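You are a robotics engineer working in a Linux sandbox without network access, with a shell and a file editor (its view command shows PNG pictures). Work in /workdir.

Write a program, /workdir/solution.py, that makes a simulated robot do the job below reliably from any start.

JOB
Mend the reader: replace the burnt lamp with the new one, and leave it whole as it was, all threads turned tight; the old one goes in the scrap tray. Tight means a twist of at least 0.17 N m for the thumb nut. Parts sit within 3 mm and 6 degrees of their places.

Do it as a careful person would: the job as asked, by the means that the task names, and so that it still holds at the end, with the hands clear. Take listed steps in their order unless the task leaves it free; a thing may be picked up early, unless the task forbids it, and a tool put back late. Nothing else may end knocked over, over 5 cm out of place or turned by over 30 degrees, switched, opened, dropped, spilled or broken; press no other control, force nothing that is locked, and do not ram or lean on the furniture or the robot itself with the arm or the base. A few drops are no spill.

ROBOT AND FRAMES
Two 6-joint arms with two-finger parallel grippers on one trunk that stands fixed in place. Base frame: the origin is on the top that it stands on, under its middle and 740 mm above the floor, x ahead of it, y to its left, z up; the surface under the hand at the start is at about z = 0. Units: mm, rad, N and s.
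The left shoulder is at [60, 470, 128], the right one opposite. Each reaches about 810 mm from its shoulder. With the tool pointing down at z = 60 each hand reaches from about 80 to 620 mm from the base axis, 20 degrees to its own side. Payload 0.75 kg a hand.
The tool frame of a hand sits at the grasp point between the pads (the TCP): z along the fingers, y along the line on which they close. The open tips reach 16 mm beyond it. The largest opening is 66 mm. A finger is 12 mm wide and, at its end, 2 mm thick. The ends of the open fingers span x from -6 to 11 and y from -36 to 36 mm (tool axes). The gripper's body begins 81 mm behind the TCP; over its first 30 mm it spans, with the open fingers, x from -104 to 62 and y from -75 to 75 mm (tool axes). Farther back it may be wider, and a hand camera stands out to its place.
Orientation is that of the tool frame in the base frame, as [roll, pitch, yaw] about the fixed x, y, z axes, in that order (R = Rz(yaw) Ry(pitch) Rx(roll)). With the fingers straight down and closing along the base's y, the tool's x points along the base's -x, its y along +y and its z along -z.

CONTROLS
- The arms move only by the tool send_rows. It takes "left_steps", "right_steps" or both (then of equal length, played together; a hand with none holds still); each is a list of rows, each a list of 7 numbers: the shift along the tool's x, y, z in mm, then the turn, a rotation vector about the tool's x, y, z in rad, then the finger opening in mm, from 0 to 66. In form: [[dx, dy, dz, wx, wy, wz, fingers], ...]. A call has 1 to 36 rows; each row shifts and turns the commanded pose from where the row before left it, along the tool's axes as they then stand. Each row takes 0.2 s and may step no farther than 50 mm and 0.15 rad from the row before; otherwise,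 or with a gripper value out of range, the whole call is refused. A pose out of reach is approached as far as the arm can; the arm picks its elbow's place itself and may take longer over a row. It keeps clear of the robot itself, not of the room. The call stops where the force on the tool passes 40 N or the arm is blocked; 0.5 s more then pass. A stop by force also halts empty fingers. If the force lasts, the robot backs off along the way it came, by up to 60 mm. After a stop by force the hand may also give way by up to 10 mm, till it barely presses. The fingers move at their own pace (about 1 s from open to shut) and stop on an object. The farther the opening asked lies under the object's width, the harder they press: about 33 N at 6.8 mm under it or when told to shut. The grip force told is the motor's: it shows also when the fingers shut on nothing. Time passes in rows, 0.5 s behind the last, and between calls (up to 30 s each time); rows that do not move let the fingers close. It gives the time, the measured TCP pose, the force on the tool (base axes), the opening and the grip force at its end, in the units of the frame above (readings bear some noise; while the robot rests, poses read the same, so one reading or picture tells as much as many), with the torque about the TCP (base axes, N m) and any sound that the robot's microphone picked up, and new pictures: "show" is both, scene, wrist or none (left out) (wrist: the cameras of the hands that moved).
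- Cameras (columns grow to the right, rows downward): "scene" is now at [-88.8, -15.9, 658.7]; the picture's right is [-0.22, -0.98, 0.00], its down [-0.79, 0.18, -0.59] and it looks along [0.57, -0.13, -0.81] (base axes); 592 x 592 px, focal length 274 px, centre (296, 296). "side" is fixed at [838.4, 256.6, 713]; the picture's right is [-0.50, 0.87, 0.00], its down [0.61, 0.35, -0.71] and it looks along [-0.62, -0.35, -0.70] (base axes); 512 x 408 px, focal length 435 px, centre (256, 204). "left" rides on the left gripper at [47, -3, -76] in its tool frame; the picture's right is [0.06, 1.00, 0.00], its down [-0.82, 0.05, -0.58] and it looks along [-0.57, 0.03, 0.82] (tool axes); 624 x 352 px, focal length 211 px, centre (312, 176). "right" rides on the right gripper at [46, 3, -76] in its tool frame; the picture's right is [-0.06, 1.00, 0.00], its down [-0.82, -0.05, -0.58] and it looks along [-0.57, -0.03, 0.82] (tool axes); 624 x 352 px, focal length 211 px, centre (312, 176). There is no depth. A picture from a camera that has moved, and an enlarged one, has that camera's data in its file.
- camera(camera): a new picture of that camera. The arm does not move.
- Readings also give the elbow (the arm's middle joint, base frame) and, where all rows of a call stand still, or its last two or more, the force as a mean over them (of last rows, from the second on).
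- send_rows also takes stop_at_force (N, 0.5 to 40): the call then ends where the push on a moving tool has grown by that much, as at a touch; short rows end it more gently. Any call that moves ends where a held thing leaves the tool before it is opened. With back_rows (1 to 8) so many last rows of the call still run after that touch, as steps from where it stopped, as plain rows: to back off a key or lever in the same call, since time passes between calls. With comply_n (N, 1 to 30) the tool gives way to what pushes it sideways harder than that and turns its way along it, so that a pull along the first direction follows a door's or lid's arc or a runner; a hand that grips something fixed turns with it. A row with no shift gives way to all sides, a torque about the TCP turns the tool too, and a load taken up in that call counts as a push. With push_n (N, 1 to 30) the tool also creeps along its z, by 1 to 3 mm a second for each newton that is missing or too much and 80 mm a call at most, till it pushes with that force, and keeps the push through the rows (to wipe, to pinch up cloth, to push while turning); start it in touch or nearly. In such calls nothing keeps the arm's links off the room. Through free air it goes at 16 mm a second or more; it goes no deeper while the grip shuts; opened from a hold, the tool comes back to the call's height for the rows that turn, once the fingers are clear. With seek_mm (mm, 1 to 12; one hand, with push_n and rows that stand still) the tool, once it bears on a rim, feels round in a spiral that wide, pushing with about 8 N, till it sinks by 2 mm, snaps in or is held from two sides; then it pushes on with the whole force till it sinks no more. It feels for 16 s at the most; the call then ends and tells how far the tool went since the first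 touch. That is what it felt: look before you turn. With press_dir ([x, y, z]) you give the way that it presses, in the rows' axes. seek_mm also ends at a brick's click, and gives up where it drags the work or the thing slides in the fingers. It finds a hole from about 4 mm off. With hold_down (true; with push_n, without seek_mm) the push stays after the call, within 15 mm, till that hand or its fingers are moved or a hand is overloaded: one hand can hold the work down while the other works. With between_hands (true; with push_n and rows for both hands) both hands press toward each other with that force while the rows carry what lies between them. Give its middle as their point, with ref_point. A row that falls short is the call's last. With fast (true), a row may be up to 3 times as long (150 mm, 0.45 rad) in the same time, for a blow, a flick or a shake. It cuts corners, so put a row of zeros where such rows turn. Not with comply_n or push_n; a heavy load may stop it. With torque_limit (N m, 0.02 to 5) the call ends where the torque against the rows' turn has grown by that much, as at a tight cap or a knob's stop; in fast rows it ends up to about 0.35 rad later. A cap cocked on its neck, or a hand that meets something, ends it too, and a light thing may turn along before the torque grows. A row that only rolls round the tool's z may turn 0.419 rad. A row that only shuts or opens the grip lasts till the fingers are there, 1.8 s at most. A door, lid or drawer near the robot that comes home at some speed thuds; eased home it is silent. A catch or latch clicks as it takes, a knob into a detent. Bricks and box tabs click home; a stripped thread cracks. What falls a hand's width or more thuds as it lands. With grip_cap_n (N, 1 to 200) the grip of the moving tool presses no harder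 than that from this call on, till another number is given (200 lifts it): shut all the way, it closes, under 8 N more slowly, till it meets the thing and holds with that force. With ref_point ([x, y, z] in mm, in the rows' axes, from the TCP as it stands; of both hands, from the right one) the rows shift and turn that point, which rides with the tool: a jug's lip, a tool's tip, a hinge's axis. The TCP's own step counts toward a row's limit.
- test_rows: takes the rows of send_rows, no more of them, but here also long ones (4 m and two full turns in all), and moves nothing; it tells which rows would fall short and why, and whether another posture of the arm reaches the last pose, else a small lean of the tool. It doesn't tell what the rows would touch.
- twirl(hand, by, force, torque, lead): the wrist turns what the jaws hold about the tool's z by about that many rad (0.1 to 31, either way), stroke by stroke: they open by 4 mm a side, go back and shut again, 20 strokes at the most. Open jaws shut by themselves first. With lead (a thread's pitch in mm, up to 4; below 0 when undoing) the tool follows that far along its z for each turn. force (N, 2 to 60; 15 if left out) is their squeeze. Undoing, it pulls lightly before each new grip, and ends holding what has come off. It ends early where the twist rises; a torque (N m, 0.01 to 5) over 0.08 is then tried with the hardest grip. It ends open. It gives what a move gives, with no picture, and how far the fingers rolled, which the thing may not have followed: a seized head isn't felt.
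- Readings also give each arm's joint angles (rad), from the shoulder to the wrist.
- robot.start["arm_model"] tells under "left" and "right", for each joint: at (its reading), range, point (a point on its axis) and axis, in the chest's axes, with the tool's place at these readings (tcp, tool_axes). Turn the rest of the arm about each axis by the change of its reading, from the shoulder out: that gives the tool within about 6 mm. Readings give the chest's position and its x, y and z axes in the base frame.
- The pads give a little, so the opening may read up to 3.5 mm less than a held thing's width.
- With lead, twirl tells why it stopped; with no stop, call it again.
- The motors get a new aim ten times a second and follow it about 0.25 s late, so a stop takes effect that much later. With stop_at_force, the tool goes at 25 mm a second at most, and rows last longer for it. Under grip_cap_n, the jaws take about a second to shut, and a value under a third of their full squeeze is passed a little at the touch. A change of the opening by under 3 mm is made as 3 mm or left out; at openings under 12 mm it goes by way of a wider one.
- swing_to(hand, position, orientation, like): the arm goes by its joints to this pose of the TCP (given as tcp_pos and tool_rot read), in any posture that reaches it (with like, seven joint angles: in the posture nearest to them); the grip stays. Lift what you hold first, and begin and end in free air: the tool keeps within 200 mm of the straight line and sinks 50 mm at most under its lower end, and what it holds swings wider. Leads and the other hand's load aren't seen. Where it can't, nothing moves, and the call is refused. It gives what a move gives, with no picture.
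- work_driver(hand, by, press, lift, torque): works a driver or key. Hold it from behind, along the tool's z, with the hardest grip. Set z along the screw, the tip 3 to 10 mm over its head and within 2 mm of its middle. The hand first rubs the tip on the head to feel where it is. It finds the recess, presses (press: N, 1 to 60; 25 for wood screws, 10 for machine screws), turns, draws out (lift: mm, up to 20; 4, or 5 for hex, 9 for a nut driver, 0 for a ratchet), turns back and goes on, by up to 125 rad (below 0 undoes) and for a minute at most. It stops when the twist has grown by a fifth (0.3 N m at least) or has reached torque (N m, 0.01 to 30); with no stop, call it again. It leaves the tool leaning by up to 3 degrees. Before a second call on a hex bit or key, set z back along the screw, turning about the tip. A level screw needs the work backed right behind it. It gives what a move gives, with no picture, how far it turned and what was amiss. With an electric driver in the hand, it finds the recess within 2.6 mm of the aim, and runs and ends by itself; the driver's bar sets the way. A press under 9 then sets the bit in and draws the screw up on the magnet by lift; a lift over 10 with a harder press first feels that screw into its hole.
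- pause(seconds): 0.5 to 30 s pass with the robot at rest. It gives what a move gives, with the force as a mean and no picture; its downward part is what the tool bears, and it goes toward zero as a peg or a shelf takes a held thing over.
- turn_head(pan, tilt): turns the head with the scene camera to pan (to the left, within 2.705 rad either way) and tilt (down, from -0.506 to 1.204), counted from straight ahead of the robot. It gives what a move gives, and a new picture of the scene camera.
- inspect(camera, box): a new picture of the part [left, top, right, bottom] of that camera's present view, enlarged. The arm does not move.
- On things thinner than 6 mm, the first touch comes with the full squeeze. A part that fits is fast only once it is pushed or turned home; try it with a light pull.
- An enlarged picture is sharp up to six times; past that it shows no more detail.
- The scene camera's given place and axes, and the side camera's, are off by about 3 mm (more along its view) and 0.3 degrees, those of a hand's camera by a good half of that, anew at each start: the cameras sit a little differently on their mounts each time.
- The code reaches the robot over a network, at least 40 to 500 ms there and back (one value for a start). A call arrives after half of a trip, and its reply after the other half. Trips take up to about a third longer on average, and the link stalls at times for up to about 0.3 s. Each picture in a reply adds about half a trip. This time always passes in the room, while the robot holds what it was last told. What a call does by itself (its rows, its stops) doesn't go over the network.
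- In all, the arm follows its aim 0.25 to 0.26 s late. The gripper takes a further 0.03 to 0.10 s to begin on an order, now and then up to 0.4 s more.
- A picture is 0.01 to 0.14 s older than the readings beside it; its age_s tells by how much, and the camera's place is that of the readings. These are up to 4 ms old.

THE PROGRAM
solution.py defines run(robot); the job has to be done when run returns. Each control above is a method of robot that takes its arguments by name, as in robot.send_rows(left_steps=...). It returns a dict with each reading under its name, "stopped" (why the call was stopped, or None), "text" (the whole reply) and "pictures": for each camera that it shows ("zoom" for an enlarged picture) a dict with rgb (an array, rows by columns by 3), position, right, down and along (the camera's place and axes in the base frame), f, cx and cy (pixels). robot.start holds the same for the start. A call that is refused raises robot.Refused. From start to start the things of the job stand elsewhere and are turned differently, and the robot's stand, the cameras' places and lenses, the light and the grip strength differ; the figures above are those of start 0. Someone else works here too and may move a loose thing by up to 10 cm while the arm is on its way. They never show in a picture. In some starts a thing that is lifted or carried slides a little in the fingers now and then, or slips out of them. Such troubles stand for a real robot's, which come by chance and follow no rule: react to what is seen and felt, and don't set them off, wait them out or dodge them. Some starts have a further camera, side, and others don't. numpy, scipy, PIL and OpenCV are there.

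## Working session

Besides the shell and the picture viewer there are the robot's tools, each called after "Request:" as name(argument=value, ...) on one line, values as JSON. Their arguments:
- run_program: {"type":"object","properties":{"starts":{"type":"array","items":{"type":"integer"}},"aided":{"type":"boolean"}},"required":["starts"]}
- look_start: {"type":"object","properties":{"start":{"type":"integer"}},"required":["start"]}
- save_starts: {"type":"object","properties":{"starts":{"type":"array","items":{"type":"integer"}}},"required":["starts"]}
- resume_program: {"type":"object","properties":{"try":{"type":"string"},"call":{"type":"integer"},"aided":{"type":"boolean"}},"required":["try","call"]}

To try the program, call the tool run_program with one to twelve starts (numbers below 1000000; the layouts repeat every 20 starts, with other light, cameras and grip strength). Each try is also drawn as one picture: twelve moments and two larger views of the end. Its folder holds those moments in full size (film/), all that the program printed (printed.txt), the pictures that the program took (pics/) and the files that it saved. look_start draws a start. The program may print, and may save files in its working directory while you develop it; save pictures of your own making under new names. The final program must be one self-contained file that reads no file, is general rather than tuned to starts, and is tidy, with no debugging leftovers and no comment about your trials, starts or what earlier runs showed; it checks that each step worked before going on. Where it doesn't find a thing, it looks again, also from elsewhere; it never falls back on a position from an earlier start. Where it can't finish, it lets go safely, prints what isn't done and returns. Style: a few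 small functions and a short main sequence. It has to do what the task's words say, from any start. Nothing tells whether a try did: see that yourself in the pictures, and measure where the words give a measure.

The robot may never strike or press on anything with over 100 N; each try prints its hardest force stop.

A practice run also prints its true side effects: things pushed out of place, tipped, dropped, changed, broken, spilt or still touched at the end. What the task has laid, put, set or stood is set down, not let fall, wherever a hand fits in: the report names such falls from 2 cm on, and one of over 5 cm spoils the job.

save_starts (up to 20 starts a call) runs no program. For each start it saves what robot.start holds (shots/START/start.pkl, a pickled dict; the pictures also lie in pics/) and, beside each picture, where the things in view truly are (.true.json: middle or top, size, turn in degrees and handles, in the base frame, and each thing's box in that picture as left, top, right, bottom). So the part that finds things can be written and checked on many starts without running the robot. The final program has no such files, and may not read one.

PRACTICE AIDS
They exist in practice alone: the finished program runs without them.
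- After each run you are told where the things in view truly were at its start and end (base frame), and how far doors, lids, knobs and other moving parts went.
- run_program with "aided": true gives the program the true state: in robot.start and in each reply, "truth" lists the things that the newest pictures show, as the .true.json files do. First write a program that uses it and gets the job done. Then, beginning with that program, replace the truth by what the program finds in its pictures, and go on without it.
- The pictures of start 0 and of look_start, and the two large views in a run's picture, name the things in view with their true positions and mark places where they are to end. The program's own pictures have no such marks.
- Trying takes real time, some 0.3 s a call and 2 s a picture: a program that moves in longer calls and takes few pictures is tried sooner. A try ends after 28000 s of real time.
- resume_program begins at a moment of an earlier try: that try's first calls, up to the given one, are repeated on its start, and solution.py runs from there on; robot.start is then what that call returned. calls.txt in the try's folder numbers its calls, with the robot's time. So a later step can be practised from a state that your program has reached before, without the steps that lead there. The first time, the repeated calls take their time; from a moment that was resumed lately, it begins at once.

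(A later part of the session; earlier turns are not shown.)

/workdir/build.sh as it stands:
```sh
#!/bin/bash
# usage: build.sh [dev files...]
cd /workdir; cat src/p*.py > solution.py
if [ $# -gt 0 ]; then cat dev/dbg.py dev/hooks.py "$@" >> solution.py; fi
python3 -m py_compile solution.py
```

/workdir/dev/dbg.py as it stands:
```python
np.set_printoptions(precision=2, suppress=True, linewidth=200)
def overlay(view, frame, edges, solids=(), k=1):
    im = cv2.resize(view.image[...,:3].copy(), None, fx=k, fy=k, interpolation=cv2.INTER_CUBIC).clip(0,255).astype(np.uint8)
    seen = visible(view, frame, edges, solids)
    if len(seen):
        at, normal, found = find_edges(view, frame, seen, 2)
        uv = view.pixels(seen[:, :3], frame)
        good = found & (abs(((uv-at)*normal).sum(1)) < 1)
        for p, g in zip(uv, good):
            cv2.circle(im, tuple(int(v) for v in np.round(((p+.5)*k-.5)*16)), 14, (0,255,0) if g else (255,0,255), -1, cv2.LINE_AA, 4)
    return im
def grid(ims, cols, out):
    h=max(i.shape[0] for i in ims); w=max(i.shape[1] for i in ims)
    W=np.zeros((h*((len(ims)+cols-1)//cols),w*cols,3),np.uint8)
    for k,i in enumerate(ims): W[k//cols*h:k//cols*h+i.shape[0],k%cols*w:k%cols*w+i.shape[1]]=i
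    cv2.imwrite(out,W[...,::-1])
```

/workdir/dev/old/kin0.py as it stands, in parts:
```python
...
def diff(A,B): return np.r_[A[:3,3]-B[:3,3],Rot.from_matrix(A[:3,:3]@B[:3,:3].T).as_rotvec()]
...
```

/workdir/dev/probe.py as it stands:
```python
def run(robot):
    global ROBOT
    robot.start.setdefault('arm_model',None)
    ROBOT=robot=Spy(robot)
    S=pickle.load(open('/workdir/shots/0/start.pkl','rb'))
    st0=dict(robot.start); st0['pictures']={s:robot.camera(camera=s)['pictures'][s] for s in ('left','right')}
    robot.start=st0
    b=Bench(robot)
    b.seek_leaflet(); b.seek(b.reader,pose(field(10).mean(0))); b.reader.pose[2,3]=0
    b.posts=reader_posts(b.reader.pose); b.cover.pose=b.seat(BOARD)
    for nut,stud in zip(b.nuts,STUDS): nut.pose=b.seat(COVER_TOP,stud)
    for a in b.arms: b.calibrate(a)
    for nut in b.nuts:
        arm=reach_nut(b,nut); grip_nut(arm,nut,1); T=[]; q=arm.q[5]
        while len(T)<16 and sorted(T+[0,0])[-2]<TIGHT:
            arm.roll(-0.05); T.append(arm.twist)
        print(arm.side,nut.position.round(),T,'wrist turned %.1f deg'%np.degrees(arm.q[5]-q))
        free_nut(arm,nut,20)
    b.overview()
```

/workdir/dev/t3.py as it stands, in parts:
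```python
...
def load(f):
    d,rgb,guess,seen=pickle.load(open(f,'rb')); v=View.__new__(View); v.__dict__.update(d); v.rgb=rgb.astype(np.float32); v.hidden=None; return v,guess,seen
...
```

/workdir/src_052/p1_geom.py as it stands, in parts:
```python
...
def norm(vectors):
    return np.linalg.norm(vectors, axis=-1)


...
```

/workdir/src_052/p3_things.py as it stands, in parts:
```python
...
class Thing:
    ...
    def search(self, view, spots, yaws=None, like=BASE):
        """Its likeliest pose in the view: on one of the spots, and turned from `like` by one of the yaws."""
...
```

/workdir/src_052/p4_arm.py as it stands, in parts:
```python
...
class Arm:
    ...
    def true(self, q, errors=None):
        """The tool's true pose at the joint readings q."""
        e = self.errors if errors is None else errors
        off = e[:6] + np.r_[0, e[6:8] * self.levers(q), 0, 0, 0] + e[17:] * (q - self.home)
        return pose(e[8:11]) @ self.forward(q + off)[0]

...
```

```bash
cd /workdir && cat > dev/diffm.py <<'E'
import glob,re,json,cv2,sys,numpy as np
ims=[]
for run in sorted(glob.glob('runs/052_*')+glob.glob('runs/053_*'),key=lambda r:int(r.split('start')[1])):
    n=int(run.split('start')[1])
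    j=json.load(open(glob.glob(f'shots/{n%20}/pics/*scene.true.json')[0])); j=j if isinstance(j,list) else j['things']
    c=np.array([t for t in j if t['name']=='reader cover'][0]['centre'])
    fs=sorted(glob.glob(run+'/pics/*_zoom.png'),key=lambda f:int(re.search(r'(\d+)_zoom',f)[1]))
    pick=None
    for f in fs:
        j=json.load(open(f[:-4]+'.json')); p=np.array(j['position'])
        if p[2]<300 and np.linalg.norm((p-c)[:2])<90:
            b,g,r=cv2.imread(f).astype(int).transpose(2,0,1)
            if ((r>1.4*g)&(r>40)).mean()>.04 and ((g>1.5*r)&(g>1.2*b)&(g>30)).mean()>.04: pick=f
    im=cv2.resize(cv2.imread(pick),(300,169)) if pick else np.zeros((169,300,3),np.uint8)
    cv2.putText(im,f'{n} '+(pick or '/none').split('/')[-1][:4],(5,20),0,.6,(0,255,255),2); ims.append(im)
cv2.imwrite('/tmp/diff.png',np.vstack([np.hstack(ims[i:i+4]) for i in range(0,24,4)]))
E
python3 dev/diffm.py; ls runs/053_start113/pics | grep scene.png | sort -n | tr '\n' ' '
```

```text
000_scene.png 006_scene.png 007_scene.png 075_scene.png 078_scene.png 430_scene.png 475_scene.png 1207_scene.png 
```

View /tmp/diff.png

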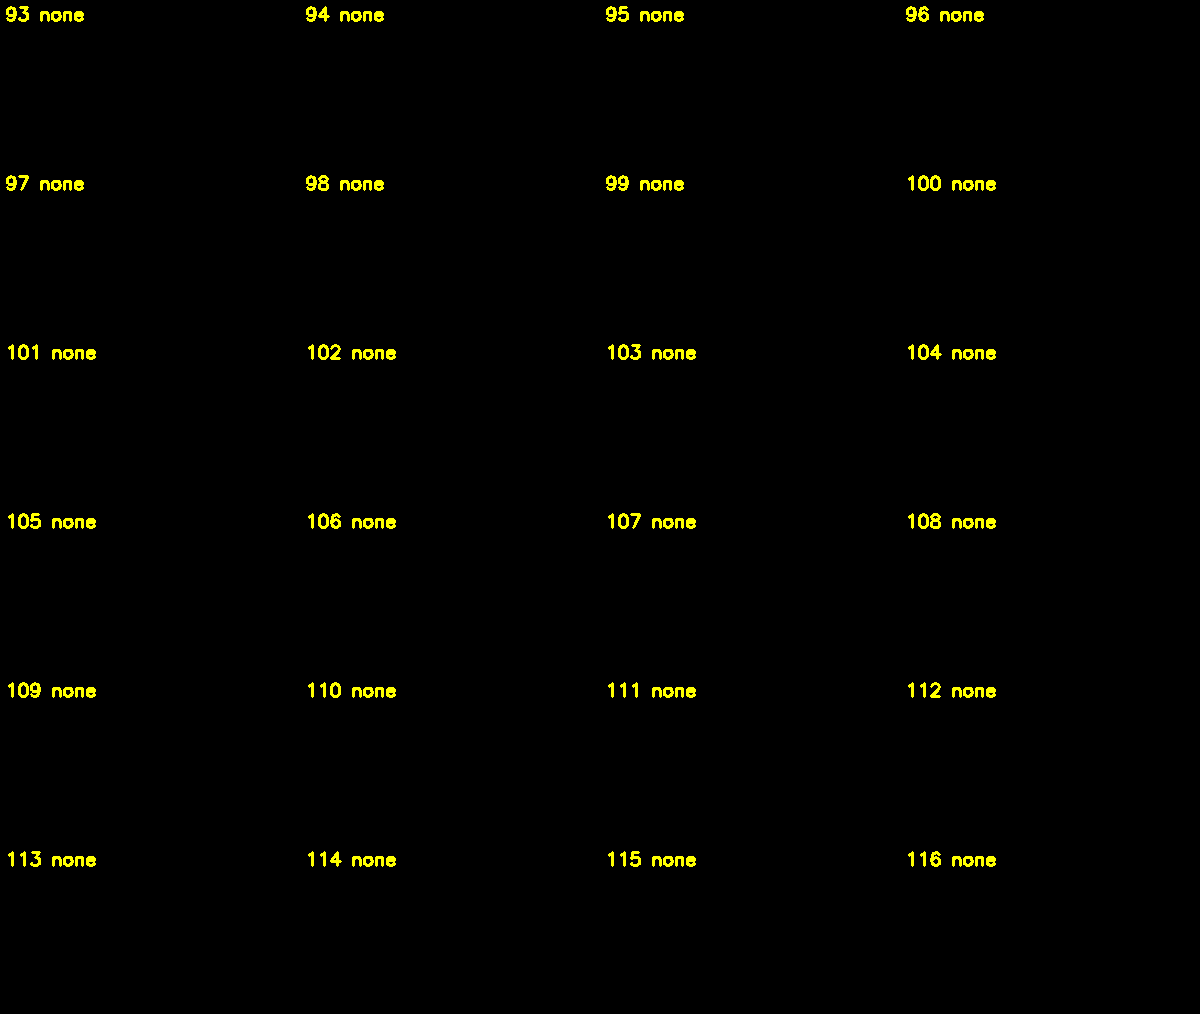

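```bash
cd /workdir && python3 - <<'E'
import re
s=open('dev/diffm.py').read()
s=s.replace("            if ((r>1.4*g)&(r>40)).mean()>.04 and ((g>1.5*r)&(g>1.2*b)&(g>30)).mean()>.04: pick=f","            if ((r>1.4*g)&(r>40)).mean()>.02 and ((g>1.2*r)&(g>1.05*b)&(g>20)).mean()>.25 and p[2]<235: pick=f")
open('dev/diffm.py','w').write(s)
E
python3 dev/diffm.py
```

```text
(no output)
```

View /tmp/diff.png

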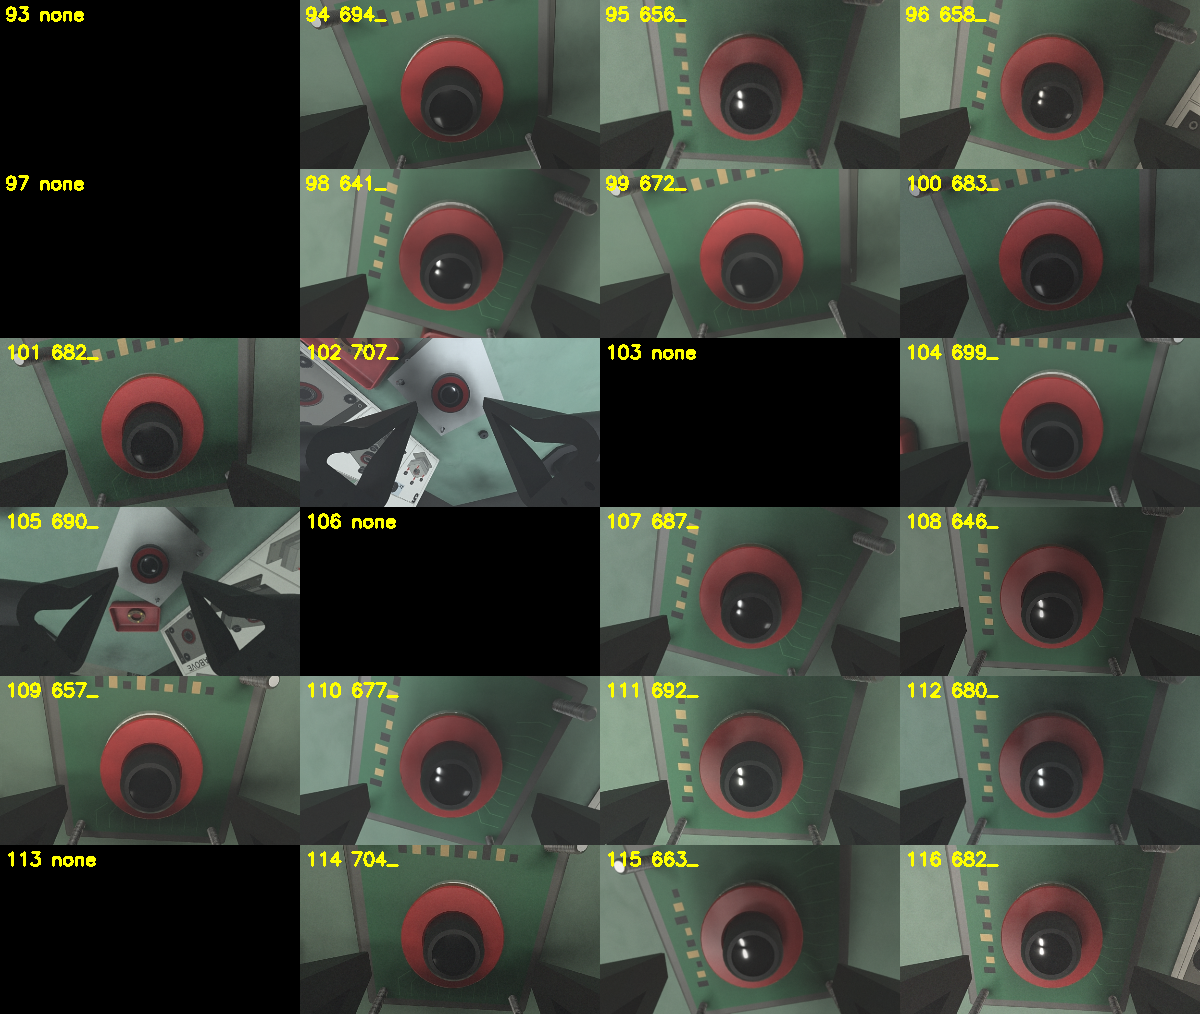

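```bash
cd /workdir && python3 - <<'E'
import glob,re,json,cv2,numpy as np
ims=[]
num=lambda f:int(re.search(r'(\d+)_zoom',f)[1])
for n in (93,97,102,103,105,106,113):
    run=glob.glob(f'runs/05[23]_start{n}')[0]
    j=json.load(open(glob.glob(f'shots/{n%20}/pics/*scene.true.json')[0])); j=j if isinstance(j,list) else j['things']
    c=np.array([t for t in j if t['name']=='reader cover'][0]['centre']); best=[]
    for f in sorted(glob.glob(run+'/pics/*_zoom.png'),key=num):
        j=json.load(open(f[:-4]+'.json')); p=np.array(j['position'])
        if num(f)>600 and p[2]<300 and np.linalg.norm((p-c)[:2])<90:
            b,g,r=cv2.imread(f).astype(int).transpose(2,0,1)
            if ((r>1.4*g)&(r>40)).mean()>.05: best.append(f)
    im=cv2.resize(cv2.imread(best[-1]),(300,169)); cv2.putText(im,f'{n} {num(best[-1])}',(5,20),0,.6,(0,255,255),2); ims.append(im)
ims.append(np.zeros_like(ims[0]))
row=[]
for k in (431,432,476,477):
    f=glob.glob(f'runs/053_start113/pics/{k}_zoom.png'); im=cv2.resize(cv2.imread(f[0]),(300,300)); cv2.putText(im,f'113 {k}',(5,20),0,.6,(0,255,255),2); row.append(im)
cv2.imwrite('/tmp/diff.png',np.vstack([np.hstack(ims[:4]),np.hstack(ims[4:]),np.hstack(row)]))
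E
cp solution.py /tmp/final_solution.py; ./build.sh dev/probe.py; tail -1 runs/053_start113/calls.txt
```

```text
1140 2122.4 s inspect
```

View /tmp/diff.png

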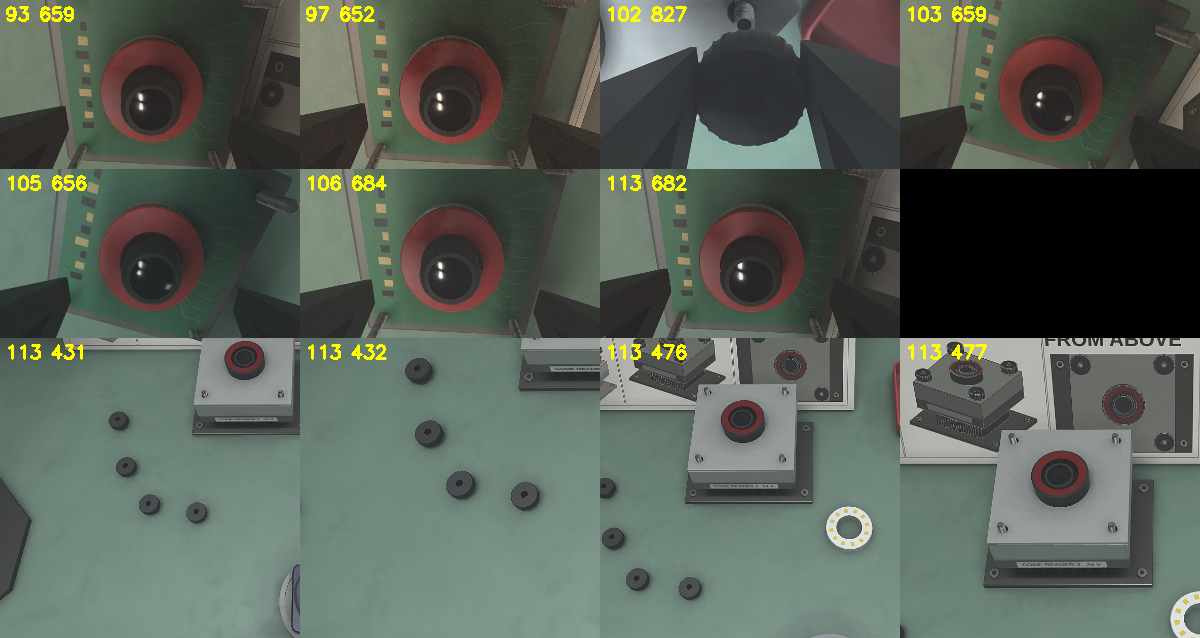

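Request:
resume_program(try="053_start113", call=1140, aided=true)

```text
start 113: the program ran to its end; ended at 2342 s after 133 calls; force stops 0; side effects: none; picture: runs/054_start113/film.png
truly, at the start (base frame, mm): new lamp middle [183.0, -25.0, 6.0], turned 129.0 degrees; reader cover middle [280.0, 100.0, 81.0], turned -90.0 degrees; thumb nut middle [233.0, 147.0, 95.0], turned -90.0 degrees; thumb nut middle [327.0, 147.0, 95.0], turned -90.0 degrees; thumb nut middle [233.0, 53.0, 95.0], turned -90.0 degrees; thumb nut middle [327.0, 53.0, 95.0], turned -90.0 degrees; scrap top [370.0, -160.0, 4.0], turned -90.0 degrees; leaflet middle [457.0, 175.0, 133.0], turned -90.0 degrees; scrap tray middle [370.0, -160.0, 15.0], turned -90.0 degrees
truly, at the end (base frame, mm): new lamp middle [281.0, 100.0, 64.0], turned 120.0 degrees; reader cover middle [281.0, 100.0, 81.0], turned -90.0 degrees; thumb nut middle [233.0, 147.0, 95.0], turned -171.0 degrees; thumb nut middle [327.0, 147.0, 95.0], turned -102.0 degrees; thumb nut middle [233.0, 53.0, 95.0], turned -168.0 degrees; thumb nut middle [327.0, 53.0, 95.0], turned -143.0 degrees; burnt lamp middle [368.0, -159.0, 10.0], turned -150.0 degrees; scrap top [370.0, -160.0, 4.0], turned -90.0 degrees; leaflet middle [457.0, 175.0, 133.0], turned -90.0 degrees; scrap tray middle [370.0, -160.0, 15.0], turned -90.0 degrees
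left [236. 146.  88.] [0.44, 0.59, 0.56] wrist turned -7.7 deg
left [330.  53.  88.] [0.37, 0.46, 0.58, 0.56] wrist turned -10.4 deg
left [330. 147.  88.] [0.47, 0.55, 0.58] wrist turned -7.1 deg
left [236.  52.  88.] [0.46, 0.47, 0.39, 0.36, 0.33, 0.24, 0.29, 0.49, 0.56] wrist turned -24.6 deg
```

```bash
cd /workdir && ./build.sh && md5sum solution.py best_052.py runs/053_start116/solution.py && grep -c "open(\|pickle\|truth" solution.py; grep -n "^import\|^from" solution.py; python3 - <<'E'
import glob,re,cv2,numpy as np
num=lambda f:int(re.search(r'(\d+)_zoom',f)[1])
fs=[f for f in sorted(glob.glob('runs/052_start102/pics/*_zoom.png'),key=num) if 640<num(f)<710][-8:]
ims=[cv2.putText(cv2.resize(cv2.imread(f),(300,169)),str(num(f)),(5,20),0,.6,(0,255,255),2) for f in fs]
cv2.imwrite('/tmp/diff.png',np.vstack([np.hstack(ims[:4]),np.hstack(ims[4:])]))
E
```

```text
28c5cf3da89334c14779ceafeb450c3d  solution.py
28c5cf3da89334c14779ceafeb450c3d  best_052.py
28c5cf3da89334c14779ceafeb450c3d  runs/053_start116/solution.py
0
6:import contextlib
7:import itertools
9:import cv2
10:import numpy as np
11:from scipy.optimize import least_squares
12:from scipy.spatial.transform import Rotation
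Traceback (most recent call last):
  File "<stdin>", line 5, in <module>
    return _nx.concatenate(arrs, 0, dtype=dtype, casting=casting)
           ~~~~~~~~~~~~~~~^^^^^^^^^^^^^^^^^^^^^^^^^^^^^^^^^^^^^^^
ValueError: all the input array dimensions except for the concatenation axis must match exactly, but along dimension 1, the array at index 0 has size 1200 and the array at index 1 has size 300
```

View /tmp/diff.png

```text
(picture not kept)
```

```bash
cd /workdir && python3 - <<'E'
import glob,re,cv2,numpy as np
num=lambda f:int(re.search(r'(\d+)_zoom',f)[1])
fs=[f for f in sorted(glob.glob('runs/052_start102/pics/*_zoom.png'),key=num) if 640<num(f)<710]
ims=[cv2.putText(cv2.resize(cv2.imread(f),(260,147)),str(num(f)),(5,20),0,.6,(0,255,255),2) for f in fs]
cv2.imwrite('/tmp/d102.png',np.hstack(ims))
E
```

```text
(no output)
```

View /tmp/d102.png

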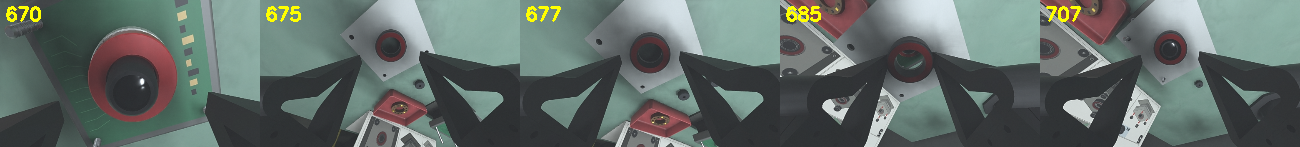

